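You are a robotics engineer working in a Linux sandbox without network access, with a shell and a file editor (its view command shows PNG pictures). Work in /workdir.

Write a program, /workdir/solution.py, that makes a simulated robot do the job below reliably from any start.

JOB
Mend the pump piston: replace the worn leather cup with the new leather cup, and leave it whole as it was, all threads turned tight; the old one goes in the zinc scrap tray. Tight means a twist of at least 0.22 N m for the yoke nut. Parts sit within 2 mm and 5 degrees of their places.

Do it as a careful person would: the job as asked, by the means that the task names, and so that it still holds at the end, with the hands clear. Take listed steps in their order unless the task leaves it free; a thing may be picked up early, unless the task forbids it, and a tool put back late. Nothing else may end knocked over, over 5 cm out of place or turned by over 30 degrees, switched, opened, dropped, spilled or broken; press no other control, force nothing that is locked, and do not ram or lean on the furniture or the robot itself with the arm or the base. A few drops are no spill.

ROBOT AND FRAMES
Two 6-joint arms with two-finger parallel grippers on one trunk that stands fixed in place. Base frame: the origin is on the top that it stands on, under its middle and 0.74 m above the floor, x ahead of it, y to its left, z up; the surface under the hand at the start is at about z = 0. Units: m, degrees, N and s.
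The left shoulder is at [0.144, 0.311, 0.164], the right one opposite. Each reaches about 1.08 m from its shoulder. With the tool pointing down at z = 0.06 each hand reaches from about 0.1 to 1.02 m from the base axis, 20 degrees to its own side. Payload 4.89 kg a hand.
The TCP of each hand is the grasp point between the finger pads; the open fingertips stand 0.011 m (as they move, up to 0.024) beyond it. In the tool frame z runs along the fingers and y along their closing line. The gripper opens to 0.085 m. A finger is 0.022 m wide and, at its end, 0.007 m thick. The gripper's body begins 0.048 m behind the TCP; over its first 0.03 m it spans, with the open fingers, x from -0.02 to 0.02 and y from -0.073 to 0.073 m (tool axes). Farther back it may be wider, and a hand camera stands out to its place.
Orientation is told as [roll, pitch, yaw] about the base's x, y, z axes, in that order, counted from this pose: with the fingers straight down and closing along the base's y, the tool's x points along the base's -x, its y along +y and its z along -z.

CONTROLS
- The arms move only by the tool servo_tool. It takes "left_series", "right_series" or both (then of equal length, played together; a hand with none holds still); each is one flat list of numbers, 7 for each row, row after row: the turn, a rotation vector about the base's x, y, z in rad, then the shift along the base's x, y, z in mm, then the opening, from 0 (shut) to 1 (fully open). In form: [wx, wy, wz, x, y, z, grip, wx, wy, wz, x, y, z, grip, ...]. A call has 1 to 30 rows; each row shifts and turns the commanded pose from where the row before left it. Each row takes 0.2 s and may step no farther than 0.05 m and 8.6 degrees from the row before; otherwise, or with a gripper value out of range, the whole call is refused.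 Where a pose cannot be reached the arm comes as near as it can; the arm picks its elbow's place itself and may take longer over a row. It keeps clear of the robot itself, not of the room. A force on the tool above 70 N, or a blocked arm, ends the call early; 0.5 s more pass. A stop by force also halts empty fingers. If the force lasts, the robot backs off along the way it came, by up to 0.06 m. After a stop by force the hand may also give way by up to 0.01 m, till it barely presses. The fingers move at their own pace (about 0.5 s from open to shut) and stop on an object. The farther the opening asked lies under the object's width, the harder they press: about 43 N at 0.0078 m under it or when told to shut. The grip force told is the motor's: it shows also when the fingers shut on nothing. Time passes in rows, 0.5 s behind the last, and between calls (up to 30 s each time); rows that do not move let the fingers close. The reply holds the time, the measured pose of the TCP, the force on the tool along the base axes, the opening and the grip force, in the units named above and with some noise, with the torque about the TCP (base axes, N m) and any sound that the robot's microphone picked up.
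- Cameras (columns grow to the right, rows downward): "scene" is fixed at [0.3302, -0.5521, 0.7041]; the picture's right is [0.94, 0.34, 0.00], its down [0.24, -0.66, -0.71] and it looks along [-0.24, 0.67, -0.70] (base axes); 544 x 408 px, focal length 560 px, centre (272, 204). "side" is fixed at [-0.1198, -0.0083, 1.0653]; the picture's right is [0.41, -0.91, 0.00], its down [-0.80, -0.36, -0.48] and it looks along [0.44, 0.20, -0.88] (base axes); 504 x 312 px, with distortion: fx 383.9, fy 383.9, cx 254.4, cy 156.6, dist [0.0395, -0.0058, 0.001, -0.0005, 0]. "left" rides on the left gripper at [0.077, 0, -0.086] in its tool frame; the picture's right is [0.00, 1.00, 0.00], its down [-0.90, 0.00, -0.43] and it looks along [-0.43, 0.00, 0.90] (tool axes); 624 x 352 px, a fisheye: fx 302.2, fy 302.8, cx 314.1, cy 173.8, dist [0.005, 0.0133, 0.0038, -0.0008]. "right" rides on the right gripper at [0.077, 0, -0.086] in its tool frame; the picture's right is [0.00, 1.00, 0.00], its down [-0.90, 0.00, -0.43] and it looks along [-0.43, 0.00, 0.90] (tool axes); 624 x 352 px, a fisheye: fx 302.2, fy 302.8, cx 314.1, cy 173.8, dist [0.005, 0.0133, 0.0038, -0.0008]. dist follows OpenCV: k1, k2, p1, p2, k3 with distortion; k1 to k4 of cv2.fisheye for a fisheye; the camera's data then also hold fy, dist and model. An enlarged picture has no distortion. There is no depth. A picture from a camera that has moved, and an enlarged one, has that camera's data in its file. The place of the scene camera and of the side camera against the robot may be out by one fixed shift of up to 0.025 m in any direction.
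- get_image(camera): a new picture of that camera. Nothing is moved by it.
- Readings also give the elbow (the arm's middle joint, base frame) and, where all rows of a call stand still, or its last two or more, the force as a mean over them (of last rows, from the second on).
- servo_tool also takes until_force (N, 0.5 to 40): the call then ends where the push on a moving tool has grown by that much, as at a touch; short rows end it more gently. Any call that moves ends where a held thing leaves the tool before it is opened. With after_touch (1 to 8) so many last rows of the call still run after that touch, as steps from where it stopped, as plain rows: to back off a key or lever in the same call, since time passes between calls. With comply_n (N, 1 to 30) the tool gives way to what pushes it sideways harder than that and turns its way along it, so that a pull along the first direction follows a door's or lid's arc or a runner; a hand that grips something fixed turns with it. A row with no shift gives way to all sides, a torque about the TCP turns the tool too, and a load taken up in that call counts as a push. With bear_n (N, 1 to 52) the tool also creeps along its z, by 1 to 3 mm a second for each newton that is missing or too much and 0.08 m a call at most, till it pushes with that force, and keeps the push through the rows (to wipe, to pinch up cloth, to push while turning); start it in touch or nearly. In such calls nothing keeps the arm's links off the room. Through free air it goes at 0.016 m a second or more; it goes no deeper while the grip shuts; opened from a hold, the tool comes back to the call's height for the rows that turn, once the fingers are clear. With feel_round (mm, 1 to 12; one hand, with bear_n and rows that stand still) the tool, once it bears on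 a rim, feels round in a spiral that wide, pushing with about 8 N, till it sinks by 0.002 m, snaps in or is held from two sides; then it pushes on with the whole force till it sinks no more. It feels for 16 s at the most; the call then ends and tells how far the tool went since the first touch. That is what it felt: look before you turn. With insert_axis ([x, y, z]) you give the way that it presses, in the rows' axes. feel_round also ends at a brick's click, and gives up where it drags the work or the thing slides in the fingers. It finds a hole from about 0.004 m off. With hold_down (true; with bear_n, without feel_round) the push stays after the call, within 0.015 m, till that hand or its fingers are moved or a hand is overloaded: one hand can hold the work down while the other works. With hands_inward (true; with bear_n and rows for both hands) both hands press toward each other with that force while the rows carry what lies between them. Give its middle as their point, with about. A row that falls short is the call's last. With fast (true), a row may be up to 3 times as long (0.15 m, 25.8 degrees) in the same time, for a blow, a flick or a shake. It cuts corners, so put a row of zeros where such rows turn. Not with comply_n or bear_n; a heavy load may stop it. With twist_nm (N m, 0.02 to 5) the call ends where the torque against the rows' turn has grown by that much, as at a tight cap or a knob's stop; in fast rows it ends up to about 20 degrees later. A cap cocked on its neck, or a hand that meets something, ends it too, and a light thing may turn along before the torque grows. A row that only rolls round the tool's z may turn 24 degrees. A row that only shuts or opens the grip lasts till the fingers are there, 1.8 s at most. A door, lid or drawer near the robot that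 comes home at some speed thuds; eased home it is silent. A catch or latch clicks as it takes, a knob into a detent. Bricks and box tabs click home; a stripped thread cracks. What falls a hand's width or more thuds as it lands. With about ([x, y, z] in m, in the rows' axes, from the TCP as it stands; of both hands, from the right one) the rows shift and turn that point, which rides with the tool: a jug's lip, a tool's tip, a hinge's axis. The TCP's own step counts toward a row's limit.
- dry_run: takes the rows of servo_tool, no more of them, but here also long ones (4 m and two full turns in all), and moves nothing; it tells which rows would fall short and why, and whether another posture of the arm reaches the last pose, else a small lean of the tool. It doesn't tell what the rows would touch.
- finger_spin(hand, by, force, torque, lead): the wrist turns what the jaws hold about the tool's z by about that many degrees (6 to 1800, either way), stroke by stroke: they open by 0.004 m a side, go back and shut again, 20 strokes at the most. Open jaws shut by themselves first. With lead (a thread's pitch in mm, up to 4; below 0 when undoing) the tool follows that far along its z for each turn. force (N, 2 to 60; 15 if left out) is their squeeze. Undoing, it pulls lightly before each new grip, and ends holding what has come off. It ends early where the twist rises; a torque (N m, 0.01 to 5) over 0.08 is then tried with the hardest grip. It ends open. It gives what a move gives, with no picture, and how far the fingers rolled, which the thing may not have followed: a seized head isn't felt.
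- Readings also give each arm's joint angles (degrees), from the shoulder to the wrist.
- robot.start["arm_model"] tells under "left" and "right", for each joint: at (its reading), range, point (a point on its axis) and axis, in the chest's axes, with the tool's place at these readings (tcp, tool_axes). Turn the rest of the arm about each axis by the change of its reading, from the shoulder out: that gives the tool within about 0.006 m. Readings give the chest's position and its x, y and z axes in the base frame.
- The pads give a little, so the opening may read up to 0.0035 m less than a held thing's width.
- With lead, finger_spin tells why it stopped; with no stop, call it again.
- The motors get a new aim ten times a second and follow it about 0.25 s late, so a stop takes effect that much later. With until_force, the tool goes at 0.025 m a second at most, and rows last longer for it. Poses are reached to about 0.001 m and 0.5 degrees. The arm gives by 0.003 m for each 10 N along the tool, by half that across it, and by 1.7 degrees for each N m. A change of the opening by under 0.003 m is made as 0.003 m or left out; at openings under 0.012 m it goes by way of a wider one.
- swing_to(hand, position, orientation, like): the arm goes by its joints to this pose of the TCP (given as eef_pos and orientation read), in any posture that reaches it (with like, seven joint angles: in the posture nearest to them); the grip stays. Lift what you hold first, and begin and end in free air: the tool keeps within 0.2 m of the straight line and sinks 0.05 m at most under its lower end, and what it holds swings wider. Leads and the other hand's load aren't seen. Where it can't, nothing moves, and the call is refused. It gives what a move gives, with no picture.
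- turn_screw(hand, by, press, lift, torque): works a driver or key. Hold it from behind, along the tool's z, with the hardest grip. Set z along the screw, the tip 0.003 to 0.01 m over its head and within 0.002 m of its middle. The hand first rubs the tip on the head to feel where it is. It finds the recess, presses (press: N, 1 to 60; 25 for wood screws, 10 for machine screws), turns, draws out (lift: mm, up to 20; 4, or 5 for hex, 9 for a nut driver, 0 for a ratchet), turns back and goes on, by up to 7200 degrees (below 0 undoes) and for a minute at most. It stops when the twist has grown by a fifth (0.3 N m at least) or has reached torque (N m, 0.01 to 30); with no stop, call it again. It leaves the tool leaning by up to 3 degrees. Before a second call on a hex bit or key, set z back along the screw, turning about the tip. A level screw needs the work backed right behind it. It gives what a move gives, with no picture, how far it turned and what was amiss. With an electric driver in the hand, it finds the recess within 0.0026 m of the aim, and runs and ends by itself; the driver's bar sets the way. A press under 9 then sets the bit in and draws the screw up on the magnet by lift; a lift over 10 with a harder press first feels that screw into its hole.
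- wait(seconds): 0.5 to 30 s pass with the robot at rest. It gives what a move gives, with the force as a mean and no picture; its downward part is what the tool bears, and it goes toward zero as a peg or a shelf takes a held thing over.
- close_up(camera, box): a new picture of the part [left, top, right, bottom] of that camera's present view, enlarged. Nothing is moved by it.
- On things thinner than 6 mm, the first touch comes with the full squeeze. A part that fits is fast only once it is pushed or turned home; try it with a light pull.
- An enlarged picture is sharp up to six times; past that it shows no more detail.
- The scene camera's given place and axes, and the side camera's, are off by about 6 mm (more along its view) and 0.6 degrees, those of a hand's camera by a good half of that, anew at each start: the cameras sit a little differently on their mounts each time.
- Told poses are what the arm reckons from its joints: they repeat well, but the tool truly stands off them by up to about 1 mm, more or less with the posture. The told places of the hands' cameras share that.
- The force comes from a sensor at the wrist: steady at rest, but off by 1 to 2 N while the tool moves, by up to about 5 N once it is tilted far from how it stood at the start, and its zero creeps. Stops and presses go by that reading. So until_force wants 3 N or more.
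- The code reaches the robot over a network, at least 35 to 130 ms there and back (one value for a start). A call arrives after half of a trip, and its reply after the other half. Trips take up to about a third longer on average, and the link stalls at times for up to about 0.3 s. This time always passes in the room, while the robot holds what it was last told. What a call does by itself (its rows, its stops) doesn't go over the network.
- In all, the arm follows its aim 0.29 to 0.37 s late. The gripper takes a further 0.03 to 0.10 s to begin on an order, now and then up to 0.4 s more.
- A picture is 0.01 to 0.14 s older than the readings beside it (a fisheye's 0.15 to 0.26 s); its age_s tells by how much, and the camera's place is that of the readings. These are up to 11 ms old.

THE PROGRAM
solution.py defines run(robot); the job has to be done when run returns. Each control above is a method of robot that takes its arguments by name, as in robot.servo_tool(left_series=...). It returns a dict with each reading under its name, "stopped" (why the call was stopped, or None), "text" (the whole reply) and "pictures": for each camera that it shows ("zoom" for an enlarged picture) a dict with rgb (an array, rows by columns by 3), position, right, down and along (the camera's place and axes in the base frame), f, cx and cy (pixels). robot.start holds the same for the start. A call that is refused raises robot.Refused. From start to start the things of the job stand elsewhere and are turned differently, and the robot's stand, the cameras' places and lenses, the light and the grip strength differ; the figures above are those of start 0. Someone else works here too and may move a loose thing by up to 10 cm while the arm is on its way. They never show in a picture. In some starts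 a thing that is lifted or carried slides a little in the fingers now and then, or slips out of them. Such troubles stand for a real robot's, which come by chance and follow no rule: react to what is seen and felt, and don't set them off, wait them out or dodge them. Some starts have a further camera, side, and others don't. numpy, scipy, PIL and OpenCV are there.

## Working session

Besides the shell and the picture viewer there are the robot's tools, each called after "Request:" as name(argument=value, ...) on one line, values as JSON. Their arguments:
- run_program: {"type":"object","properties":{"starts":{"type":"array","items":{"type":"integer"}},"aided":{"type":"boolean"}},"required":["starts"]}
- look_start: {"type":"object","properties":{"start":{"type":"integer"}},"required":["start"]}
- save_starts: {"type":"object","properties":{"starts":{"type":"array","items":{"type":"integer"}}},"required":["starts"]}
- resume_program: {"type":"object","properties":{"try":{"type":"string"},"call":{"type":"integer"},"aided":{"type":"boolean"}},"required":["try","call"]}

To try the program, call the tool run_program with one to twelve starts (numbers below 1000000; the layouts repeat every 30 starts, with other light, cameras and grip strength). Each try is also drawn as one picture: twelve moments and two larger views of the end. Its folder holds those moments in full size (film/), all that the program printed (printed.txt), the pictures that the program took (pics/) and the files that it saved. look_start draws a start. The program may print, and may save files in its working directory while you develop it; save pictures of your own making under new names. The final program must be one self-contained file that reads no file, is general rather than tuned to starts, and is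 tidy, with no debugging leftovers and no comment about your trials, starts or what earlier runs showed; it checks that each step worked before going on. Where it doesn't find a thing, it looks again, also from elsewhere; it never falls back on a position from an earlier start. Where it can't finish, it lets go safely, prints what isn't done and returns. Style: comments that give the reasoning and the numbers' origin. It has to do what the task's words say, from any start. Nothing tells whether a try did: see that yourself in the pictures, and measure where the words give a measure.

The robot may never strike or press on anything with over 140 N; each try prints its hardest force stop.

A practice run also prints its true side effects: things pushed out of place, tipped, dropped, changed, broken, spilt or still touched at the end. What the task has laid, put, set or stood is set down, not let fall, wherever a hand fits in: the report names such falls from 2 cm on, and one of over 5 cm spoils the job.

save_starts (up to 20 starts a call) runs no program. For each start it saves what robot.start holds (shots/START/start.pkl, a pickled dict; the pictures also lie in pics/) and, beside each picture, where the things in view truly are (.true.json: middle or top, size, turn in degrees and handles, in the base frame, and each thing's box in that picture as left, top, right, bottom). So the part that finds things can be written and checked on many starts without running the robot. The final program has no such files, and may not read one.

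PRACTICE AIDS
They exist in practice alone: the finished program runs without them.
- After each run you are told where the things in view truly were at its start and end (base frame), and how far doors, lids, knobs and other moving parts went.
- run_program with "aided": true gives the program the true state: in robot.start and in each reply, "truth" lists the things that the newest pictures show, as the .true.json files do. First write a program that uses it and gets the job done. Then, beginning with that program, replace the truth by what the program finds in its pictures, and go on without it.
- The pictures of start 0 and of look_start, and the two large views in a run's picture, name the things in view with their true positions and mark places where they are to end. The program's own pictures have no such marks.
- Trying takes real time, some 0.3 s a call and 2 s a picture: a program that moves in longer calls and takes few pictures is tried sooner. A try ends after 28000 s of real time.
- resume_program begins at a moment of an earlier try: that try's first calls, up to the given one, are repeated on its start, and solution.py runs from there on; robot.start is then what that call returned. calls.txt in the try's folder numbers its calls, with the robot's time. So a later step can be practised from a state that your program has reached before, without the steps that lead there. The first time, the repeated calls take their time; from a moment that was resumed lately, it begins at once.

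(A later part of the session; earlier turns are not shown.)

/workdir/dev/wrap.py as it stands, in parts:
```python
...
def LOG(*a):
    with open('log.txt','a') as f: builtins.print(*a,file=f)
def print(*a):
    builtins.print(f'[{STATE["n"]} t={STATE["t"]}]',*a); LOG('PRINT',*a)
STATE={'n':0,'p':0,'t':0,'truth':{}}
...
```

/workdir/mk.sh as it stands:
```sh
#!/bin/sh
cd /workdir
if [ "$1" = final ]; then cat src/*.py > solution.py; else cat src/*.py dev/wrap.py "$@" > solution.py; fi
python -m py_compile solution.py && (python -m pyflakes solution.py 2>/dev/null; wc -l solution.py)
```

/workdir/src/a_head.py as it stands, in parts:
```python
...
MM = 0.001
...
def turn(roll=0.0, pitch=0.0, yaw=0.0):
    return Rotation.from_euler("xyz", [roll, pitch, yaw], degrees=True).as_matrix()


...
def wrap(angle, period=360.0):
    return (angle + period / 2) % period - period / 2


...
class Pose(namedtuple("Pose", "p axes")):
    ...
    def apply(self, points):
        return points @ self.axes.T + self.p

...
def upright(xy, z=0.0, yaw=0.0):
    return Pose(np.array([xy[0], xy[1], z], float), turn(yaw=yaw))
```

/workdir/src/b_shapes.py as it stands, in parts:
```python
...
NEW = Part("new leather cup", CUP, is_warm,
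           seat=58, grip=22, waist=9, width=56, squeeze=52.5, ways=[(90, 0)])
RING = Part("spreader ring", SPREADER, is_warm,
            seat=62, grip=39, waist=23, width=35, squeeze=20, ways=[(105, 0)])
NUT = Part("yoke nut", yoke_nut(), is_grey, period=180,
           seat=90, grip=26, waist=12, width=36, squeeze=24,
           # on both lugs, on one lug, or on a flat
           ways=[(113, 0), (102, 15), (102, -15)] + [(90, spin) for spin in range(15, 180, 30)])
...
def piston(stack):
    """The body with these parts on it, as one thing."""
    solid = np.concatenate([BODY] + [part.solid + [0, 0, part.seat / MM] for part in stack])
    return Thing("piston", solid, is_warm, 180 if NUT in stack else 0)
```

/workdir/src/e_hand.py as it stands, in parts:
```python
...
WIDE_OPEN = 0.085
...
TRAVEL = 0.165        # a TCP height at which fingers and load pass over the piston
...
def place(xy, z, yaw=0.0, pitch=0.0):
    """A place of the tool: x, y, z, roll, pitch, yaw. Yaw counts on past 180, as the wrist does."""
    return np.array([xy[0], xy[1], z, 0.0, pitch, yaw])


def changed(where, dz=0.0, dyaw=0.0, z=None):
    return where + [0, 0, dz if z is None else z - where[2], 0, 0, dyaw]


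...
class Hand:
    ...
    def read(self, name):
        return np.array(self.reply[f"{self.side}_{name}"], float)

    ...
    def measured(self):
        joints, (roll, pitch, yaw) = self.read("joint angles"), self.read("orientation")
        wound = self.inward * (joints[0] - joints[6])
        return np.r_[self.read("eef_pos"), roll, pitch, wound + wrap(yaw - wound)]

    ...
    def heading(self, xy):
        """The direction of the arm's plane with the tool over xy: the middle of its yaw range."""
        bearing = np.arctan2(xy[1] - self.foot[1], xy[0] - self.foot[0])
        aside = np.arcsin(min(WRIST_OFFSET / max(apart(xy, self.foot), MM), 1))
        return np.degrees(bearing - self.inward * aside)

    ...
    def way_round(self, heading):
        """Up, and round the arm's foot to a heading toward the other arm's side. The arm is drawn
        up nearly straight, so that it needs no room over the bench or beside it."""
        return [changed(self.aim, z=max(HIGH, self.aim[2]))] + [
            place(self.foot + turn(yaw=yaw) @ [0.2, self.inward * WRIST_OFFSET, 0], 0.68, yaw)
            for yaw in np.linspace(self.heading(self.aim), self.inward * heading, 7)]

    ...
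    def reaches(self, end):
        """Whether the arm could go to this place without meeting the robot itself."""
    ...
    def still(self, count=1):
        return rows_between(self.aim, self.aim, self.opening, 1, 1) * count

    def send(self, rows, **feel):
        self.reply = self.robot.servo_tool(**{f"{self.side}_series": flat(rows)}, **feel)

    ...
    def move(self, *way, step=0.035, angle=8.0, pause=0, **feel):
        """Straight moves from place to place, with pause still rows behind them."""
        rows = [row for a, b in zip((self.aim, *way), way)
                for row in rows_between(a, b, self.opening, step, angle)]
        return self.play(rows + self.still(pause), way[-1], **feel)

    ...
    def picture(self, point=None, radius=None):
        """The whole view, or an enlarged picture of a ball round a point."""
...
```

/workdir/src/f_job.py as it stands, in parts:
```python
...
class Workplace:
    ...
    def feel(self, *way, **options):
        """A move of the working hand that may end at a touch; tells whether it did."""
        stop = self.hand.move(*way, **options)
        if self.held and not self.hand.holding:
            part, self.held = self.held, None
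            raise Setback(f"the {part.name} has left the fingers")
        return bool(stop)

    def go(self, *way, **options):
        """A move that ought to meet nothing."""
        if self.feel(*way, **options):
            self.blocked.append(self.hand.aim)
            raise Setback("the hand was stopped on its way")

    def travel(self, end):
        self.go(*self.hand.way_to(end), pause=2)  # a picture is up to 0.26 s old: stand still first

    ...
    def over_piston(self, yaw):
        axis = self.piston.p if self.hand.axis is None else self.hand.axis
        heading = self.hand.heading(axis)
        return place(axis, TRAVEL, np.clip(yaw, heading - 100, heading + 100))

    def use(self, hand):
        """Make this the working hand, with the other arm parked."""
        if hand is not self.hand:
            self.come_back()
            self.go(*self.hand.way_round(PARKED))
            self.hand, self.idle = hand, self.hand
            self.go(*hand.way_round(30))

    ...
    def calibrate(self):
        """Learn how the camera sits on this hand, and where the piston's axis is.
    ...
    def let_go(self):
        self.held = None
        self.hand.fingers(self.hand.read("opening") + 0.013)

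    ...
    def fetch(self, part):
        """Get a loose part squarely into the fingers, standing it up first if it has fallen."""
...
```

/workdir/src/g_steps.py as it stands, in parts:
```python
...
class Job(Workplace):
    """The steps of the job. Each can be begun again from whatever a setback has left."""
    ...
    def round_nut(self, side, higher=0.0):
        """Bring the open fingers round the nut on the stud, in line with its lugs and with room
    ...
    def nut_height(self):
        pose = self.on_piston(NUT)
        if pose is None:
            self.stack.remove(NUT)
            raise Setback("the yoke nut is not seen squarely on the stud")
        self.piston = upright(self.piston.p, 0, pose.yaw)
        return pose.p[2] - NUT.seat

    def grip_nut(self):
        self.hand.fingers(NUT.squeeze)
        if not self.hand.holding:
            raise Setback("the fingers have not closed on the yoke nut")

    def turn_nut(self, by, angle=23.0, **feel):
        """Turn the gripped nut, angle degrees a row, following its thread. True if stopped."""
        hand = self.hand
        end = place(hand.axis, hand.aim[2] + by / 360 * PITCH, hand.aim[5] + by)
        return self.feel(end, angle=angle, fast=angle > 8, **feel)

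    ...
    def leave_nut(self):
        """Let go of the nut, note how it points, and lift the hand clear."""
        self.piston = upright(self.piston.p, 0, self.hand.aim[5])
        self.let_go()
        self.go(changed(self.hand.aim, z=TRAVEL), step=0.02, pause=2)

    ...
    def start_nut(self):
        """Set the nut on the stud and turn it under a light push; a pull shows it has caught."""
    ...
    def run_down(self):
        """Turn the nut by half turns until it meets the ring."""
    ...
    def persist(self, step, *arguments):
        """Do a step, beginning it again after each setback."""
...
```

```bash
cd /workdir; cat > dev/x3.py <<'EOF'
def steps(j,d,n,z,lim=9):
    h=j.hand; out=[]; ts=[0,0]
    for i in range(n):
        j.turn_nut(d); a=float(h.read('wrist_torque')[2])-z; ts.append(a)
        out.append(f'{a*100:.0f}')
        if np.mean(ts[-3:])>lim: break
    return ' '.join(out)
def ny(j):
    z=j.nut_height(); return round(wrap(j.piston.yaw,180),1)
def push(j,force=19):
    h=j.hand; mid=h.heading(h.axis); yaw=mid+wrap(j.piston.yaw-mid,180); fr=upright(h.axis,0,yaw)
    a=place(fr.apply(np.array([-0.023,0.0195,0])),TRAVEL,yaw); h.opening=0.002
    j.go(a,pause=3); j.go(changed(a,z=0.137),until_force=5)
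    j.feel(place(fr.apply(np.array([-0.012,0.0195,0])),0.137,yaw),until_force=force,step=0.3*MM)
    f=np.linalg.norm(h.read('force')[:2])
    j.feel(changed(a,z=0.137),a); h.opening=0.056; j.go(place(h.axis,TRAVEL,yaw),pause=4)
    return f'push {f:.0f}N n{ny(j)}'
def cycle(j,n=30):
    h=j.hand; zz=j.round_nut(0,0.014); z=float(h.read('wrist_torque')[2]); j.grip_nut()
    s=steps(j,-1,n,z,0.5); j.leave_nut(); print(f'z{zz*1000:.1f}',s,f'n{ny(j)}',push(j))
def _run(robot):
    j=Job(robot); j.persist(j.get_ready); h=j.hand
    x,y=j.piston.p[:2]
    if x<0.25 and 0.07<y<0.12 and j.where[NEW].p[1]>0.33:
        j.persist(j.take_off,NUT); j.persist(j.take_off,RING); j.fetch(NUT); j.start_nut(); j.run_down()
        print('no ring: height',j.nut_height(),ny(j))
        for k in range(4): cycle(j)
        return
    j.round_nut(0,0.03); j.leave_nut(); print('initial',ny(j),push(j))
    for k in range(7): cycle(j)
EOF
./mk.sh dev/x3.py
```

```text
1690 solution.py
```

Request:
run_program(starts=[37,5,13,47,2,9], aided=true)

```text
start 37: the program ran to its end; ended at 483 s after 290 calls; force stops 0; side effects: none; picture: runs/047_start37/film.png
truly, at the start (base frame, m): new leather cup middle [0.197, 0.35, 0.009], turned -146.0 degrees; spreader ring middle [0.2, 0.1, 0.076], turned -90.0 degrees; yoke nut middle [0.2, 0.1, 0.11], turned -90.0 degrees; worn leather cup middle [0.2, 0.1, 0.067], turned -90.0 degrees; scrap top [0.2, -0.15, 0.004], turned -90.0 degrees; tool box lid middle [0.519, 0.55, 0.167], turned to -0.0 degrees (shut 0.0, open 105.0); tool box middle [0.52, 0.55, 0.062], turned -92.0 degrees; leaflet middle [0.487, 0.086, 0.133], turned -82.0 degrees; pipe wrench middle [0.33, 0.57, 0.015], turned -84.0 degrees; oil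 can middle [0.42, -0.26, 0.093], turned -75.0 degrees; zinc scrap tray middle [0.2, -0.15, 0.011], turned -90.0 degrees
truly, at the end (base frame, m): new leather cup middle [0.197, 0.35, 0.009], turned -146.0 degrees; spreader ring middle [0.3, 0.08, 0.014], turned 138.0 degrees; yoke nut middle [0.2, 0.1, 0.11], turned 98.0 degrees; worn leather cup middle [0.2, 0.1, 0.067], turned -90.0 degrees; scrap top [0.2, -0.15, 0.004], turned -90.0 degrees; leaflet middle [0.487, 0.086, 0.133], turned -82.0 degrees; zinc scrap tray middle [0.2, -0.15, 0.011], turned -90.0 degrees
truly, parts that move: tool box lid turns from 0 (shut) to 105 (open) degrees: -0 at the start, -0 to -0 on the way, -0 at the end
[205 t=363.2] no ring: height -0.0001980862119911192 20.7
[236 t=401.9] z-0.2 21 24 24 27 26 25 29 29 28 29 29 30 30 39 64 89 n7.5 push 23N n7.9
[254 t=429.2] z0.1 23 67 83 n7.5 push 24N n7.5
[272 t=455.9] z-0.1 46 64 89 n7.5 push 23N n7.7
[290 t=482.9] z-0.3 45 70 84 n7.4 push 23N n7.7
cpu 60 robot 482.9

start 5: the program ran to its end; ended at 326 s after 190 calls; force stops 0; side effects: none; picture: runs/047_start5/film.png
truly, at the start (base frame, m): new leather cup middle [0.174, 0.101, 0.009], turned -115.0 degrees; spreader ring middle [0.3, 0.1, 0.076], turned -90.0 degrees; yoke nut middle [0.3, 0.1, 0.11], turned -90.0 degrees; worn leather cup middle [0.3, 0.1, 0.067], turned -90.0 degrees; scrap top [0.3, -0.15, 0.004], turned -90.0 degrees; oil can middle [0.52, -0.26, 0.093], turned -75.0 degrees; tool box lid middle [0.619, 0.55, 0.167], turned to -0.0 degrees (shut 0.0, open 105.0); leaflet middle [0.55, 0.119, 0.133], turned -90.0 degrees; zinc scrap tray middle [0.3, -0.15, 0.011], turned -90.0 degrees; tool box middle [0.62,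 0.55, 0.062], turned -92.0 degrees; wood varnish tin middle [0.46, -0.47, 0.059], turned -90.0 degrees; wooden mallet middle [0.69, -0.35, 0.03], turned -86.0 degrees
truly, at the end (base frame, m): new leather cup middle [0.174, 0.101, 0.009], turned -115.0 degrees; spreader ring middle [0.3, 0.1, 0.076], turned -90.0 degrees; yoke nut middle [0.3, 0.1, 0.11], turned -111.0 degrees; worn leather cup middle [0.3, 0.1, 0.066], turned -90.0 degrees; scrap top [0.3, -0.15, 0.004], turned -90.0 degrees; leaflet middle [0.55, 0.119, 0.133], turned -90.0 degrees; zinc scrap tray middle [0.3, -0.15, 0.011], turned -90.0 degrees
truly, parts that move: tool box lid turns from 0 (shut) to 105 (open) degrees: -0 at the start, -0 to -0 on the way, -0 at the end
[55 t=117.4] initial -0.2 push 13N n-11.3
[82 t=154.9] z0.1 20 40 21 31 51 26 28 44 47 38 56 76 n-20.3 push 24N n-20.3
[100 t=183.6] z-0.0 52 72 92 n-20.7 push 23N n-20.9
[118 t=212.1] z0.0 46 81 94 n-20.7 push 24N n-21.1
[136 t=240.5] z0.1 49 70 86 n-21.0 push 23N n-21.1
[154 t=269.2] z0.1 42 64 82 n-21.3 push 24N n-21.5
[172 t=297.8] z-0.1 48 80 84 n-21.6 push 24N n-21.5
[190 t=326.3] z-0.0 49 71 90 n-21.4 push 24N n-21.5
cpu 54 robot 326.3

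start 13: the program ran to its end; ended at 338 s after 199 calls; force stops 0; side effects: none; picture: runs/047_start13/film.png
truly, at the start (base frame, m): new leather cup middle [0.321, 0.194, 0.009], turned -160.0 degrees; spreader ring middle [0.3, 0.05, 0.076], turned -90.0 degrees; yoke nut middle [0.3, 0.05, 0.11], turned -90.0 degrees; worn leather cup middle [0.3, 0.05, 0.067], turned -90.0 degrees; scrap top [0.3, -0.2, 0.004], turned -90.0 degrees; leaflet middle [0.534, 0.045, 0.133], turned -90.0 degrees; tool box lid middle [0.619, 0.5, 0.167], turned to -0.0 degrees (shut 0.0, open 105.0); oil can middle [0.52, -0.31, 0.093], turned -75.0 degrees; tool box middle [0.62, 0.5, 0.062], turned -92.0 degrees; zinc scrap tray middle [0.3, -0.2, 0.011], turned -90.0 degrees; pipe wrench middle [0.43, 0.52, 0.015], turned -84.0 degrees
truly, at the end (base frame, m): new leather cup middle [0.321, 0.194, 0.009], turned -160.0 degrees; spreader ring middle [0.3, 0.05, 0.076], turned -90.0 degrees; yoke nut middle [0.3, 0.05, 0.11], turned -120.0 degrees; worn leather cup middle [0.3, 0.05, 0.066], turned -90.0 degrees; scrap top [0.3, -0.2, 0.004], turned -90.0 degrees; leaflet middle [0.534, 0.045, 0.133], turned -90.0 degrees; zinc scrap tray middle [0.3, -0.2, 0.011], turned -90.0 degrees
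truly, parts that move: tool box lid turns from 0 (shut) to 105 (open) degrees: -0 at the start, -0 to -0 on the way, -0 at the end
[61 t=128.3] initial -0.8 push 14N n-10.6
[86 t=164.1] z0.0 12 33 16 19 24 33 36 43 69 39 n-19.5 push 25N n-19.9
[112 t=199.3] z-0.2 11 9 9 12 11 8 12 16 32 60 49 75 n-30.0 push 2N n-30.0
[130 t=228.5] z-0.0 49 71 87 n-30.3 push 22N n-30.1
[147 t=256.3] z-0.4 48 67 72 n-30.6 push 2N n-30.2
[164 t=282.8] z0.0 51 69 76 n-30.3 push 1N n-30.2
[182 t=311.6] z-0.4 45 64 83 n-30.6 push 22N n-30.6
[199 t=338.1] z-0.2 53 76 86 n-30.8 push 2N n-30.4
cpu 57 robot 338.1

start 47: the program ran to its end; ended at 324 s after 188 calls; force stops 0; side effects: none; picture: runs/047_start47/film.png
truly, at the start (base frame, m): new leather cup middle [0.276, 0.159, 0.009], turned -96.0 degrees; spreader ring middle [0.2, 0.0, 0.076], turned -90.0 degrees; yoke nut middle [0.2, 0.0, 0.11], turned -90.0 degrees; worn leather cup middle [0.2, 0.0, 0.067], turned -90.0 degrees; scrap top [0.2, -0.25, 0.004], turned -90.0 degrees; tool box lid middle [0.519, 0.45, 0.167], turned to -0.0 degrees (shut 0.0, open 105.0); oil can middle [0.42, -0.36, 0.093], turned -75.0 degrees; leaflet middle [0.517, -0.029, 0.133], turned -91.0 degrees; tool box middle [0.52, 0.45, 0.062], turned -92.0 degrees
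truly, at the end (base frame, m): new leather cup middle [0.276, 0.159, 0.009], turned -96.0 degrees; spreader ring middle [0.2, 0.0, 0.076], turned -90.0 degrees; yoke nut middle [0.2, 0.0, 0.11], turned -124.0 degrees; worn leather cup middle [0.2, 0.0, 0.066], turned -90.0 degrees; scrap top [0.2, -0.25, 0.004], turned -90.0 degrees; zinc scrap tray middle [0.2, -0.25, 0.011], turned -90.0 degrees; leaflet middle [0.517, -0.029, 0.133], turned -91.0 degrees
truly, parts that move: tool box lid turns from 0 (shut) to 105 (open) degrees: -0 at the start, -0 to -0 on the way, -0 at the end
[59 t=132.1] initial -0.5 push 12N n-14.6
[82 t=164.1] z-0.3 28 31 41 54 31 48 64 86 n-20.6 push 19N n-27.4
[100 t=191.4] z-0.0 40 65 111 n-27.5 push 21N n-31.2
[119 t=219.7] z-0.1 53 17 72 97 n-33.0 push 21N n-33.2
[136 t=245.7] z0.1 57 75 97 n-33.2 push 2N n-33.3
[153 t=270.6] z0.3 47 84 97 n-33.3 push 2N n-33.3
[170 t=296.8] z0.3 68 83 n-33.3 push 21N n-33.3
[188 t=324.3] z0.2 49 86 97 n-33.4 push 22N n-33.6
cpu 56 robot 324.3

start 2: the program ran to its end; ended at 328 s after 189 calls; force stops 0; side effects: none; picture: runs/047_start2/film.png
truly, at the start (base frame, m): new leather cup middle [0.289, 0.011, 0.009], turned 71.0 degrees; spreader ring middle [0.2, 0.1, 0.076], turned -90.0 degrees; yoke nut middle [0.2, 0.1, 0.11], turned -90.0 degrees; worn leather cup middle [0.2, 0.1, 0.067], turned -90.0 degrees; scrap top [0.2, -0.15, 0.004], turned -90.0 degrees; leaflet middle [0.511, 0.079, 0.133], turned -96.0 degrees; tool box lid middle [0.519, 0.55, 0.167], turned to -0.0 degrees (shut 0.0, open 105.0); oil can middle [0.42, -0.26, 0.093], turned -75.0 degrees; tool box middle [0.52, 0.55, 0.062], turned -92.0 degrees; wooden mallet middle [0.59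, -0.35, 0.03], turned -86.0 degrees
truly, at the end (base frame, m): new leather cup middle [0.289, 0.011, 0.009], turned 71.0 degrees; spreader ring middle [0.2, 0.1, 0.076], turned -90.0 degrees; yoke nut middle [0.2, 0.1, 0.11], turned -113.0 degrees; worn leather cup middle [0.2, 0.1, 0.066], turned -90.0 degrees; scrap top [0.2, -0.15, 0.004], turned -90.0 degrees; zinc scrap tray middle [0.2, -0.15, 0.011], turned -90.0 degrees; leaflet middle [0.511, 0.079, 0.133], turned -96.0 degrees
truly, parts that move: tool box lid turns from 0 (shut) to 105 (open) degrees: -0 at the start, -0 to -0 on the way, -0 at the end
[55 t=119.5] initial -0.7 push 15N n-10.6
[82 t=157.5] z-0.1 7 14 10 14 7 21 33 32 28 49 67 83 n-20.6 push 23N n-20.4
[100 t=186.2] z0.4 37 56 72 n-21.8 push 23N n-21.8
[118 t=215.1] z0.6 42 87 109 n-22.0 push 26N n-21.9
[135 t=242.3] z0.2 51 72 81 n-22.7 push 2N n-22.3
[153 t=270.9] z0.5 44 84 99 n-22.7 push 24N n-22.7
[171 t=299.6] z0.5 46 81 93 n-22.9 push 24N n-22.8
[189 t=328.0] z0.6 54 88 108 n-23.1 push 22N n-22.8
cpu 56 robot 328.0

start 9: the program ran to its end; ended at 315 s after 192 calls; force stops 0; side effects: none; picture: runs/047_start9/film.png
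truly, at the start (base frame, m): new leather cup middle [0.098, 0.107, 0.009], turned -24.0 degrees; spreader ring middle [0.3, 0.05, 0.076], turned -90.0 degrees; yoke nut middle [0.3, 0.05, 0.11], turned -90.0 degrees; worn leather cup middle [0.3, 0.05, 0.067], turned -90.0 degrees; scrap top [0.3, -0.2, 0.004], turned -90.0 degrees; tool box lid middle [0.619, 0.5, 0.167], turned to -0.0 degrees (shut 0.0, open 105.0); oil can middle [0.52, -0.31, 0.093], turned -75.0 degrees; leaflet middle [0.555, 0.038, 0.133], turned -83.0 degrees; tool box middle [0.62, 0.5, 0.062], turned -92.0 degrees; pipe wrench middle [0.43, 0.52, 0.015], turned -84.0 degrees; zinc scrap tray middle [0.3, -0.2, 0.011], turned -90.0 degrees
truly, at the end (base frame, m): new leather cup middle [0.098, 0.107, 0.009], turned -24.0 degrees; spreader ring middle [0.3, 0.05, 0.076], turned -90.0 degrees; yoke nut middle [0.3, 0.05, 0.11], turned -117.0 degrees; worn leather cup middle [0.3, 0.05, 0.066], turned -90.0 degrees; scrap top [0.3, -0.2, 0.004], turned -90.0 degrees; leaflet middle [0.555, 0.038, 0.133], turned -83.0 degrees; zinc scrap tray middle [0.3, -0.2, 0.011], turned -90.0 degrees
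truly, parts that move: tool box lid turns from 0 (shut) to 105 (open) degrees: -0 at the start, -0 to -0 on the way, -0 at the end
[61 t=122.3] initial -0.4 push 14N n-11.5
[84 t=153.0] z-0.3 24 27 29 37 36 44 58 40 63 n-18.7 push 1N n-18.7
[102 t=180.0] z-0.2 39 66 85 n-18.9 push 23N n-21.1
[120 t=206.9] z-0.1 48 75 95 n-21.6 push 23N n-22.2
[138 t=234.1] z-0.2 49 75 91 n-22.4 push 24N n-26.6
[156 t=261.3] z-0.3 48 64 89 n-26.9 push 22N n-26.7
[174 t=288.1] z0.1 45 77 94 n-27.0 push 23N n-26.9
[192 t=315.0] z-0.4 54 77 98 n-27.1 push 23N n-27.0
cpu 57 robot 315.0
```

```bash
cd /workdir; cat > dev/x3.py <<'EOF'
def steps(j,d,n,z,lim=9):
    h=j.hand; out=[f'[{wrap(h.measured[5],180):.0f}]']; ts=[0,0]
    for i in range(n):
        j.turn_nut(d); a=(float(h.read('wrist_torque')[2])-z)*-np.sign(d); ts.append(a)
        out.append(f'{a*100:.0f}'+(f' [{wrap(h.measured[5],180):.0f}]' if i%10==9 else ''))
        if np.mean(ts[-2:])>lim: break
    return ' '.join(out)+f' [{wrap(h.measured[5],180):.0f}]'
def profile(j,name,back=True):
    h=j.hand; j.round_nut(-1,0.014); z=float(h.read('wrist_torque')[2]); j.grip_nut()
    print(name,'undo',steps(j,3,40,z))
    if back: print(name,'do',steps(j,-3,60,z,0.45))
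    j.leave_nut()
def _run(robot):
    j=Job(robot); j.persist(j.get_ready); h=j.hand
    j.round_nut(0,0.03); j.first_yaw=j.piston.yaw; j.leave_nut()
    profile(j,'initial',False)
    j.persist(j.take_off,NUT); j.persist(j.take_off,RING)
    if j.where[NEW].p[1]<0.33:
        j.persist(j.scrap_worn_cup); j.persist(j.put_on,NEW); j.persist(j.put_on,RING)
    j.persist(j.screw_on)
    profile(j,'after')
EOF
./mk.sh dev/x3.py
```

```text
1681 solution.py
```

Request:
run_program(starts=[37,5,2,9], aided=true)

```text
start 37: the program ran to its end; ended at 578 s after 423 calls; force stops 0; side effects: none; picture: runs/048_start37/film.png
truly, at the start (base frame, m): new leather cup middle [0.197, 0.35, 0.009], turned -146.0 degrees; spreader ring middle [0.2, 0.1, 0.076], turned -90.0 degrees; yoke nut middle [0.2, 0.1, 0.11], turned -90.0 degrees; worn leather cup middle [0.2, 0.1, 0.067], turned -90.0 degrees; scrap top [0.2, -0.15, 0.004], turned -90.0 degrees; tool box lid middle [0.519, 0.55, 0.167], turned to -0.0 degrees (shut 0.0, open 105.0); tool box middle [0.52, 0.55, 0.062], turned -92.0 degrees; leaflet middle [0.487, 0.086, 0.133], turned -82.0 degrees; pipe wrench middle [0.33, 0.57, 0.015], turned -84.0 degrees; oil can middle [0.42, -0.26, 0.093], turned -75.0 degrees; zinc scrap tray middle [0.2, -0.15, 0.011], turned -90.0 degrees
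truly, at the end (base frame, m): new leather cup middle [0.197, 0.35, 0.009], turned -146.0 degrees; spreader ring middle [0.3, 0.08, 0.014], turned 139.0 degrees; yoke nut middle [0.2, 0.1, 0.11], turned 98.0 degrees; worn leather cup middle [0.2, 0.1, 0.067], turned -90.0 degrees; scrap top [0.2, -0.15, 0.004], turned -90.0 degrees; leaflet middle [0.487, 0.086, 0.133], turned -82.0 degrees; zinc scrap tray middle [0.2, -0.15, 0.011], turned -90.0 degrees
truly, parts that move: tool box lid turns from 0 (shut) to 105 (open) degrees: -0 at the start, -0 to -0 on the way, -0 at the end
[92 t=139.4] initial undo [0] 8 4 5 5 3 -1 -3 -1 -3 -1 [30] 4 1 6 3 5 -2 -2 -2 3 5 [60] -2 -1 -1 5 4 -2 5 4 -2 -3 [90] 4 -0 5 5 -1 -4 4 -0 -1 6 [-60] [-60]
[309 t=462.9] tight 19.8:1 18.5:20 17.8:22 16.7:22 15.6:26 14.6:29 13.5:30 13.0:29 11.8:30 10.6:29 9.6:28 8.6:30 7.8:42
[332 t=492.2] tight 187.8:0 187.3:22 187.0:61 186.4:83
[380 t=540.4] after undo [8] 30 30 28 25 18 17 12 9 5 6 [38] 3 5 4 5 5 4 4 4 3 4 [68] 5 3 4 5 6 4 5 5 5 6 [-82] 4 5 6 5 5 3 4 4 4 4 [-52] [-52]
[421 t=575.3] after do [-52] 3 3 2 2 4 3 3 3 2 4 [-82] 3 1 3 3 2 3 3 3 2 2 [68] 2 2 4 2 3 1 2 4 5 3 [38] 7 8 11 15 18 19 26 28 28 31 [9] 75 [7]
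cpu 55 robot 577.9

start 5: the program ran to its end; ended at 616 s after 409 calls; force stops 0; side effects: none; picture: runs/048_start5/film.png
truly, at the start (base frame, m): new leather cup middle [0.174, 0.101, 0.009], turned -115.0 degrees; spreader ring middle [0.3, 0.1, 0.076], turned -90.0 degrees; yoke nut middle [0.3, 0.1, 0.11], turned -90.0 degrees; worn leather cup middle [0.3, 0.1, 0.067], turned -90.0 degrees; scrap top [0.3, -0.15, 0.004], turned -90.0 degrees; oil can middle [0.52, -0.26, 0.093], turned -75.0 degrees; tool box lid middle [0.619, 0.55, 0.167], turned to -0.0 degrees (shut 0.0, open 105.0); leaflet middle [0.55, 0.119, 0.133], turned -90.0 degrees; zinc scrap tray middle [0.3, -0.15, 0.011], turned -90.0 degrees; tool box middle [0.62, 0.55, 0.062], turned -92.0 degrees; wood varnish tin middle [0.46, -0.47, 0.059], turned -90.0 degrees; wooden mallet middle [0.69, -0.35, 0.03], turned -86.0 degrees
truly, at the end (base frame, m): new leather cup middle [0.3, 0.1, 0.067], turned -123.0 degrees; spreader ring middle [0.3, 0.1, 0.076], turned -120.0 degrees; yoke nut middle [0.3, 0.1, 0.11], turned 83.0 degrees; worn leather cup middle [0.301, -0.151, 0.013], turned -90.0 degrees; scrap top [0.3, -0.15, 0.004], turned -90.0 degrees; leaflet middle [0.55, 0.119, 0.133], turned -90.0 degrees; zinc scrap tray middle [0.3, -0.15, 0.011], turned -90.0 degrees
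truly, parts that move: tool box lid turns from 0 (shut) to 105 (open) degrees: -0 at the start, -0 to -0 on the way, -0 at the end
[92 t=145.9] initial undo [-0] 8 9 5 4 3 1 1 -5 3 4 [30] 5 2 1 3 5 4 5 -2 3 -4 [60] 4 5 4 -3 -3 -5 3 3 2 4 [90] 3 3 2 6 4 -1 3 -1 5 1 [-61] [-61]
[341 t=538.0] tight 22.2:2 -7.8:25 -8.5:47 -9.5:59 -10.5:64
[389 t=592.9] after undo [-8] 84 97 79 76 64 61 56 50 44 37 [21] 29 21 15 9 -0 -6 -13 -17 -30 -53 [53] -36 -42 -42 -1 -0 1 2 1 1 2 [82] 1 2 3 2 1 1 2 60 101 101 [-70] [-70]
[407 t=612.4] after do [-70] -45 -50 -11 -4 -1 -2 -2 -1 -1 -1 [82] -1 -3 0 -1 1 5 44 106 [60]
cpu 61 robot 615.5

start 2: the program ran to its end; ended at 636 s after 425 calls; force stops 0; side effects: none; picture: runs/048_start2/film.png
truly, at the start (base frame, m): new leather cup middle [0.289, 0.011, 0.009], turned 71.0 degrees; spreader ring middle [0.2, 0.1, 0.076], turned -90.0 degrees; yoke nut middle [0.2, 0.1, 0.11], turned -90.0 degrees; worn leather cup middle [0.2, 0.1, 0.067], turned -90.0 degrees; scrap top [0.2, -0.15, 0.004], turned -90.0 degrees; leaflet middle [0.511, 0.079, 0.133], turned -96.0 degrees; tool box lid middle [0.519, 0.55, 0.167], turned to -0.0 degrees (shut 0.0, open 105.0); oil can middle [0.42, -0.26, 0.093], turned -75.0 degrees; tool box middle [0.52, 0.55, 0.062], turned -92.0 degrees; wooden mallet middle [0.59, -0.35, 0.03], turned -86.0 degrees
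truly, at the end (base frame, m): new leather cup middle [0.2, 0.1, 0.067], turned 71.0 degrees; spreader ring middle [0.2, 0.101, 0.076], turned 108.0 degrees; yoke nut middle [0.2, 0.1, 0.11], turned 101.0 degrees; worn leather cup middle [0.2, -0.151, 0.013], turned -91.0 degrees; scrap top [0.2, -0.15, 0.004], turned -90.0 degrees; zinc scrap tray middle [0.2, -0.15, 0.011], turned -90.0 degrees; leaflet middle [0.511, 0.079, 0.133], turned -96.0 degrees
truly, parts that move: tool box lid turns from 0 (shut) to 105 (open) degrees: -0 at the start, -0 to -0 on the way, -0 at the end
[92 t=148.3] initial undo [-1] -2 3 3 4 2 3 -4 3 2 5 [30] 1 -1 -1 -1 4 -2 4 3 4 3 [60] -0 -5 2 3 2 4 5 -1 -5 3 [90] 3 -2 4 4 -4 3 3 -0 -4 1 [-61] [-61]
[338 t=547.8] tight 30.5:0 -0.1:34 -0.8:50 -1.5:62
[386 t=596.8] after undo [-0] 29 10 56 26 36 9 -0 -4 -1 4 [29] 4 -3 2 3 -0 -3 4 4 5 2 [60] -3 -2 3 4 4 -0 1 6 6 5 [89] 6 5 5 3 3 5 5 4 6 -0 [-61] [-61]
[423 t=632.9] after do [-61] -3 1 2 1 2 2 -4 4 1 2 [90] 1 1 -4 2 0 -1 -4 3 3 1 [59] -5 0 3 -4 -5 -1 2 2 3 -3 [30] -5 -5 -1 8 13 38 90 [10]
cpu 62 robot 635.7

start 9: the program ran to its end; ended at 614 s after 435 calls; force stops 0; side effects: none; picture: runs/048_start9/film.png
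truly, at the start (base frame, m): new leather cup middle [0.098, 0.107, 0.009], turned -24.0 degrees; spreader ring middle [0.3, 0.05, 0.076], turned -90.0 degrees; yoke nut middle [0.3, 0.05, 0.11], turned -90.0 degrees; worn leather cup middle [0.3, 0.05, 0.067], turned -90.0 degrees; scrap top [0.3, -0.2, 0.004], turned -90.0 degrees; tool box lid middle [0.619, 0.5, 0.167], turned to -0.0 degrees (shut 0.0, open 105.0); oil can middle [0.52, -0.31, 0.093], turned -75.0 degrees; leaflet middle [0.555, 0.038, 0.133], turned -83.0 degrees; tool box middle [0.62, 0.5, 0.062], turned -92.0 degrees; pipe wrench middle [0.43, 0.52, 0.015], turned -84.0 degrees; zinc scrap tray middle [0.3, -0.2, 0.011], turned -90.0 degrees
truly, at the end (base frame, m): new leather cup middle [0.301, 0.05, 0.067], turned -93.0 degrees; spreader ring middle [0.3, 0.05, 0.076], turned -85.0 degrees; yoke nut middle [0.3, 0.05, 0.11], turned 92.0 degrees; worn leather cup middle [0.301, -0.201, 0.013], turned -88.0 degrees; scrap top [0.3, -0.2, 0.004], turned -90.0 degrees; leaflet middle [0.555, 0.038, 0.133], turned -83.0 degrees; zinc scrap tray middle [0.3, -0.2, 0.011], turned -90.0 degrees
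truly, parts that move: tool box lid turns from 0 (shut) to 105 (open) degrees: -0 at the start, -0 to -0 on the way, -0 at the end
[94 t=139.9] initial undo [-0] 4 7 4 -0 3 -1 -0 -4 4 2 [30] -0 -2 -3 -0 5 -0 4 2 3 4 [60] 3 2 3 3 5 3 2 -3 -0 -0 [90] -0 4 3 -4 5 -4 3 -0 2 -1 [-60] [-60]
[176 t=269.0] Setback: the spreader ring has left the fingers.
[367 t=544.4] tight 23.6:1 8.1:15 7.2:30 6.3:25 5.3:33 4.4:40 3.6:42 2.6:47 1.7:50 0.7:53
[415 t=594.0] after undo [1] 74 97 83 73 69 58 55 43 36 29 [31] 23 17 7 -5 -11 -15 -22 -40 -36 -39 [62] -45 -35 -52 -0 1 1 1 1 -0 -0 [-88] 1 1 1 2 2 5 38 87 88 106 [-60] [-60]
[433 t=611.9] after do [-60] -41 -45 -39 -2 -1 1 -1 -1 0 -1 [-88] -1 -1 1 0 0 3 39 95 [69]
cpu 63 robot 614.4
```

```bash
cd /workdir; cat > dev/x3.py <<'EOF'
def steps(j,d,n,z,lim=9):
    h=j.hand; out=[]; ts=[0,0]
    for i in range(n):
        j.turn_nut(d); a=(float(h.read('wrist_torque')[2])-z)*-np.sign(d); ts.append(a)
        out.append(f'{a*100:.0f}')
        if np.mean(ts[-3:])>lim: break
    return ' '.join(out)+f' [{wrap(h.measured[5],180):.0f}]'
def _run(robot):
    j=Job(robot); j.persist(j.get_ready)
    if j.hand.side=='right': j.use(j.idle); j.calibrate()
    h,c=j.hand,j.idle
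    j.travel(j.over_piston(0))
    yaw=c.heading(j.piston.p); c.opening=WIDE_OPEN
    c.move(*c.way_round(30)); c.axis=None
    w=place(j.piston.p-turn(yaw=yaw)@[0.125,0,0],0.139,yaw,-64.5)
    if not c.reaches(w): print('no reach'); return
    print(c.move(changed(place(w,0.4,yaw)-np.r_[turn(yaw=yaw)@[0.15,0,0],0,0,0]),changed(w,z=0.25)-np.r_[turn(yaw=yaw)@[0.05,0,0],0,0,0],w,pause=4),c.measured.round(3))
    def pic(tag):
        v=c.picture(np.r_[j.piston.p[:2],0.094],0.042); LOG('TAG',STATE['p']-1,tag)
        cv2.imwrite(f"side_{STATE['p']-1:03d}_{tag}.png",v.rgb[...,::-1].astype(np.uint8))
    pic('init')
    for k in range(9):
        h.opening=0.056; j.travel(place(h.axis,TRAVEL,wrap(j.piston.yaw,180))); j.nut_height(); y=wrap(j.piston.yaw,180)
        j.go(place(h.axis,TRAVEL,y)); j.go(place(h.axis,0.13,y),until_force=6,pause=2)
        z=float(h.read('wrist_torque')[2]); pic(f'{k}a'); j.grip_nut(); h.send(h.still(2)); pic(f'{k}b')
        if k%3==0:
            if k: j.turn_nut(20-h.aim[5],angle=3); h.send(h.still(2)); pic(f'{k}u')
            j.turn_nut(-8-h.aim[5],angle=3); h.send(h.still(2)); pic(f'{k}v')
        s=steps(j,-1,30,z,0.5); h.send(h.still(2)); pic(f'{k}c')
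        j.let_go(); h.send(h.still(2)); pic(f'{k}d')
        j.piston=upright(j.piston.p,0,h.aim[5]); j.go(changed(h.aim,z=TRAVEL),step=0.02,pause=2)
        print(k,f'n{y:.1f}',s)
EOF
./mk.sh dev/x3.py
```

```text
1692 solution.py
```

Request:
run_program(starts=[5,13,9,35,43,39], aided=true)

```text
start 5: the program ran to its end; ended at 374 s after 279 calls; force stops 0; side effects: none; picture: runs/049_start5/film.png
truly, at the start (base frame, m): new leather cup middle [0.174, 0.101, 0.009], turned -115.0 degrees; spreader ring middle [0.3, 0.1, 0.076], turned -90.0 degrees; yoke nut middle [0.3, 0.1, 0.11], turned -90.0 degrees; worn leather cup middle [0.3, 0.1, 0.067], turned -90.0 degrees; scrap top [0.3, -0.15, 0.004], turned -90.0 degrees; oil can middle [0.52, -0.26, 0.093], turned -75.0 degrees; tool box lid middle [0.619, 0.55, 0.167], turned to -0.0 degrees (shut 0.0, open 105.0); leaflet middle [0.55, 0.119, 0.133], turned -90.0 degrees; zinc scrap tray middle [0.3, -0.15, 0.011], turned -90.0 degrees; tool box middle [0.62, 0.55, 0.062], turned -92.0 degrees; wood varnish tin middle [0.46, -0.47, 0.059], turned -90.0 degrees; wooden mallet middle [0.69, -0.35, 0.03], turned -86.0 degrees
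truly, at the end (base frame, m): new leather cup middle [0.174, 0.101, 0.009], turned -115.0 degrees; spreader ring middle [0.3, 0.1, 0.076], turned -90.0 degrees; yoke nut middle [0.3, 0.1, 0.11], turned -122.0 degrees; worn leather cup middle [0.3, 0.1, 0.066], turned -90.0 degrees; scrap top [0.3, -0.15, 0.004], turned -90.0 degrees; leaflet middle [0.55, 0.119, 0.133], turned -90.0 degrees; zinc scrap tray middle [0.3, -0.15, 0.011], turned -90.0 degrees
truly, parts that move: tool box lid turns from 0 (shut) to 105 (open) degrees: -0 at the start, -0 to -0 on the way, -0 at the end
[60 t=157.2] fell short [ 1.95e-01 -3.60e-02  2.42e-01  2.00e-01 -6.44e+01  5.21e+01]
[85 t=180.1] 0 n0.1 2 24 45 12 56 64 73 [-14]
[102 t=196.4] 1 n-13.0 37 60 82 [-15]
[119 t=212.9] 2 n-14.2 28 72 88 [-16]
[146 t=241.5] 3 n-15.2 4 0 -4 22 44 68 76 [-14]
[181 t=275.3] 4 n-13.4 -5 -3 5 9 9 -2 7 -7 -5 17 11 19 13 -5 7 0 20 29 23 65 92 [-33]
[198 t=291.8] 5 n-32.1 57 74 90 [-34]
[245 t=341.0] 6 n-32.8 31 36 29 25 29 26 25 21 14 16 15 3 8 1 2 3 -2 -5 -19 -13 -14 -14 4 26 54 67 86 [-33]
[262 t=357.2] 7 n-32.6 65 85 93 [-34]
[279 t=373.6] 8 n-32.6 27 86 101 [-34]
cpu 67 robot 373.6

start 13: the program ran to its end; ended at 164 s after 65 calls; force stops 0; side effects: none; picture: runs/049_start13/film.png
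truly, at the start (base frame, m): new leather cup middle [0.321, 0.194, 0.009], turned -160.0 degrees; spreader ring middle [0.3, 0.05, 0.076], turned -90.0 degrees; yoke nut middle [0.3, 0.05, 0.11], turned -90.0 degrees; worn leather cup middle [0.3, 0.05, 0.067], turned -90.0 degrees; scrap top [0.3, -0.2, 0.004], turned -90.0 degrees; leaflet middle [0.534, 0.045, 0.133], turned -90.0 degrees; tool box lid middle [0.619, 0.5, 0.167], turned to -0.0 degrees (shut 0.0, open 105.0); oil can middle [0.52, -0.31, 0.093], turned -75.0 degrees; tool box middle [0.62, 0.5, 0.062], turned -92.0 degrees; zinc scrap tray middle [0.3, -0.2, 0.011], turned -90.0 degrees; pipe wrench middle [0.43, 0.52, 0.015], turned -84.0 degrees
truly, at the end (base frame, m): new leather cup middle [0.321, 0.194, 0.009], turned -160.0 degrees; spreader ring middle [0.3, 0.05, 0.076], turned -90.0 degrees; yoke nut middle [0.3, 0.05, 0.11], turned -90.0 degrees; worn leather cup middle [0.3, 0.05, 0.067], turned -90.0 degrees; scrap top [0.3, -0.2, 0.004], turned -90.0 degrees; leaflet middle [0.534, 0.045, 0.133], turned -90.0 degrees; zinc scrap tray middle [0.3, -0.2, 0.011], turned -90.0 degrees
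truly, parts that move: tool box lid turns from 0 (shut) to 105 (open) degrees: -0 at the start, -0 to -0 on the way, -0 at the end
[65 t=164.0] no reach
cpu 62 robot 164.0

start 9: the program ran to its end; ended at 159 s after 65 calls; force stops 0; side effects: none; picture: runs/049_start9/film.png
truly, at the start (base frame, m): new leather cup middle [0.098, 0.107, 0.009], turned -24.0 degrees; spreader ring middle [0.3, 0.05, 0.076], turned -90.0 degrees; yoke nut middle [0.3, 0.05, 0.11], turned -90.0 degrees; worn leather cup middle [0.3, 0.05, 0.067], turned -90.0 degrees; scrap top [0.3, -0.2, 0.004], turned -90.0 degrees; tool box lid middle [0.619, 0.5, 0.167], turned to -0.0 degrees (shut 0.0, open 105.0); oil can middle [0.52, -0.31, 0.093], turned -75.0 degrees; leaflet middle [0.555, 0.038, 0.133], turned -83.0 degrees; tool box middle [0.62, 0.5, 0.062], turned -92.0 degrees; pipe wrench middle [0.43, 0.52, 0.015], turned -84.0 degrees; zinc scrap tray middle [0.3, -0.2, 0.011], turned -90.0 degrees
truly, at the end (base frame, m): new leather cup middle [0.098, 0.107, 0.009], turned -24.0 degrees; spreader ring middle [0.3, 0.05, 0.076], turned -90.0 degrees; yoke nut middle [0.3, 0.05, 0.11], turned -90.0 degrees; worn leather cup middle [0.3, 0.05, 0.067], turned -90.0 degrees; scrap top [0.3, -0.2, 0.004], turned -90.0 degrees; leaflet middle [0.555, 0.038, 0.133], turned -83.0 degrees; zinc scrap tray middle [0.3, -0.2, 0.011], turned -90.0 degrees
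truly, parts that move: tool box lid turns from 0 (shut) to 105 (open) degrees: -0 at the start, -0 to -0 on the way, -0 at the end
[65 t=159.0] no reach
cpu 63 robot 159.0

start 35: the program ran to its end; ended at 350 s after 257 calls; force stops 0; side effects: none; picture: runs/049_start35/film.png
truly, at the start (base frame, m): new leather cup middle [0.174, 0.101, 0.009], turned -115.0 degrees; spreader ring middle [0.3, 0.1, 0.076], turned -90.0 degrees; yoke nut middle [0.3, 0.1, 0.11], turned -90.0 degrees; worn leather cup middle [0.3, 0.1, 0.067], turned -90.0 degrees; scrap top [0.3, -0.15, 0.004], turned -90.0 degrees; oil can middle [0.52, -0.26, 0.093], turned -75.0 degrees; tool box lid middle [0.619, 0.55, 0.167], turned to -0.0 degrees (shut 0.0, open 105.0); leaflet middle [0.55, 0.119, 0.133], turned -90.0 degrees; zinc scrap tray middle [0.3, -0.15, 0.011], turned -90.0 degrees; pipe wrench middle [0.43, 0.57, 0.015], turned -84.0 degrees; wood varnish tin middle [0.46, -0.47, 0.059], turned -90.0 degrees; tool box middle [0.62, 0.55, 0.062], turned -92.0 degrees; wooden mallet middle [0.69, -0.35, 0.03], turned -86.0 degrees
truly, at the end (base frame, m): new leather cup middle [0.174, 0.101, 0.009], turned -115.0 degrees; spreader ring middle [0.3, 0.1, 0.076], turned -90.0 degrees; yoke nut middle [0.3, 0.1, 0.11], turned -111.0 degrees; worn leather cup middle [0.3, 0.1, 0.066], turned -90.0 degrees; scrap top [0.3, -0.15, 0.004], turned -90.0 degrees; leaflet middle [0.55, 0.119, 0.133], turned -90.0 degrees; zinc scrap tray middle [0.3, -0.15, 0.011], turned -90.0 degrees
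truly, parts that move: tool box lid turns from 0 (shut) to 105 (open) degrees: -0 at the start, -0 to -0 on the way, -0 at the end
[59 t=157.4] fell short [ 1.95e-01 -3.60e-02  2.44e-01  1.00e-01 -6.47e+01  5.23e+01]
[85 t=180.9] 0 n0.3 5 5 14 17 23 51 69 66 [-14]
[102 t=197.1] 1 n-13.8 17 69 79 [-16]
[119 t=213.4] 2 n-14.7 51 71 89 [-16]
[154 t=249.2] 3 n-15.3 -3 2 5 3 5 5 6 6 5 6 6 52 12 59 82 [-22]
[171 t=265.2] 4 n-20.9 50 73 78 [-22]
[188 t=281.3] 5 n-20.9 61 43 82 [-22]
[223 t=318.0] 6 n-21.2 4 8 5 0 -1 -9 -4 -19 -16 -15 -7 11 30 53 78 [-22]
[240 t=334.2] 7 n-21.1 45 64 80 [-22]
[257 t=350.4] 8 n-21.1 27 73 78 [-23]
cpu 69 robot 350.4

start 43: the program ran to its end; ended at 154 s after 59 calls; force stops 0; side effects: none; picture: runs/049_start43/film.png
truly, at the start (base frame, m): new leather cup middle [0.321, 0.194, 0.009], turned -160.0 degrees; spreader ring middle [0.3, 0.05, 0.076], turned -90.0 degrees; yoke nut middle [0.3, 0.05, 0.11], turned -90.0 degrees; worn leather cup middle [0.3, 0.05, 0.067], turned -90.0 degrees; scrap top [0.3, -0.2, 0.004], turned -90.0 degrees; tool box lid middle [0.619, 0.5, 0.167], turned to -0.0 degrees (shut 0.0, open 105.0); oil can middle [0.52, -0.31, 0.093], turned -75.0 degrees; tool box middle [0.62, 0.5, 0.062], turned -92.0 degrees; leaflet middle [0.534, 0.045, 0.133], turned -90.0 degrees; wooden mallet middle [0.69, -0.4, 0.03], turned -86.0 degrees; pipe wrench middle [0.43, 0.52, 0.015], turned -84.0 degrees; wood varnish tin middle [0.46, -0.52, 0.059], turned -90.0 degrees; zinc scrap tray middle [0.3, -0.2, 0.011], turned -90.0 degrees
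truly, at the end (base frame, m): new leather cup middle [0.321, 0.194, 0.009], turned -160.0 degrees; spreader ring middle [0.3, 0.05, 0.076], turned -90.0 degrees; yoke nut middle [0.3, 0.05, 0.11], turned -90.0 degrees; worn leather cup middle [0.3, 0.05, 0.067], turned -90.0 degrees; scrap top [0.3, -0.2, 0.004], turned -90.0 degrees; leaflet middle [0.534, 0.045, 0.133], turned -90.0 degrees; zinc scrap tray middle [0.3, -0.2, 0.011], turned -90.0 degrees
truly, parts that move: tool box lid turns from 0 (shut) to 105 (open) degrees: -0 at the start, -0 to -0 on the way, -0 at the end
[59 t=154.0] no reach
cpu 60 robot 154.0

start 39: the program ran to its end; ended at 156 s after 59 calls; force stops 0; side effects: none; picture: runs/049_start39/film.png
truly, at the start (base frame, m): new leather cup middle [0.098, 0.107, 0.009], turned -24.0 degrees; spreader ring middle [0.3, 0.05, 0.076], turned -90.0 degrees; yoke nut middle [0.3, 0.05, 0.11], turned -90.0 degrees; worn leather cup middle [0.3, 0.05, 0.067], turned -90.0 degrees; scrap top [0.3, -0.2, 0.004], turned -90.0 degrees; tool box lid middle [0.619, 0.5, 0.167], turned to -0.0 degrees (shut 0.0, open 105.0); oil can middle [0.52, -0.31, 0.093], turned -75.0 degrees; tool box middle [0.62, 0.5, 0.062], turned -92.0 degrees; leaflet middle [0.555, 0.038, 0.133], turned -83.0 degrees; pipe wrench middle [0.43, 0.52, 0.015], turned -84.0 degrees; zinc scrap tray middle [0.3, -0.2, 0.011], turned -90.0 degrees; wood varnish tin middle [0.46, -0.52, 0.059], turned -90.0 degrees
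truly, at the end (base frame, m): new leather cup middle [0.098, 0.107, 0.009], turned -24.0 degrees; spreader ring middle [0.3, 0.05, 0.076], turned -90.0 degrees; yoke nut middle [0.3, 0.05, 0.11], turned -90.0 degrees; worn leather cup middle [0.3, 0.05, 0.067], turned -90.0 degrees; scrap top [0.3, -0.2, 0.004], turned -90.0 degrees; leaflet middle [0.555, 0.038, 0.133], turned -83.0 degrees; zinc scrap tray middle [0.3, -0.2, 0.011], turned -90.0 degrees
truly, parts that move: tool box lid turns from 0 (shut) to 105 (open) degrees: -0 at the start, -0 to -0 on the way, -0 at the end
[59 t=155.9] no reach
cpu 60 robot 155.9
```

```bash
cd /workdir; ls runs/049_start5 | grep side | tr '\n' ' '; python - <<'EOF'
import cv2,glob,numpy as np
fs=[glob.glob(f'/workdir/runs/049_start5/side_*_{t}.png')[0] for t in ('3d','4a','4b','4d')]
im=[cv2.imread(f) for f in fs]; print([i.shape for i in im])
cv2.imwrite('/workdir/pics/m1.png',np.hstack([cv2.resize(i,(400,400)) for i in im]))
EOF
```

```text
side_023_init.png side_025_0a.png side_026_0b.png side_027_0v.png side_028_0c.png side_029_0d.png side_031_1a.png side_032_1b.png side_033_1c.png side_034_1d.png side_036_2a.png side_037_2b.png side_038_2c.png side_039_2d.png side_041_3a.png side_042_3b.png side_043_3u.png side_044_3v.png side_045_3c.png side_046_3d.png side_048_4a.png side_049_4b.png side_050_4c.png side_051_4d.png side_053_5a.png side_054_5b.png side_055_5c.png side_056_5d.png side_058_6a.png side_059_6b.png side_060_6u.png side_061_6v.png side_062_6c.png side_063_6d.png side_065_7a.png side_066_7b.png side_067_7c.png side_068_7d.png side_070_8a.png side_071_8b.png side_072_8c.png side_073_8d.png [(624, 624, 3), (624, 624, 3), (624, 624, 3), (624, 624, 3)]
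```

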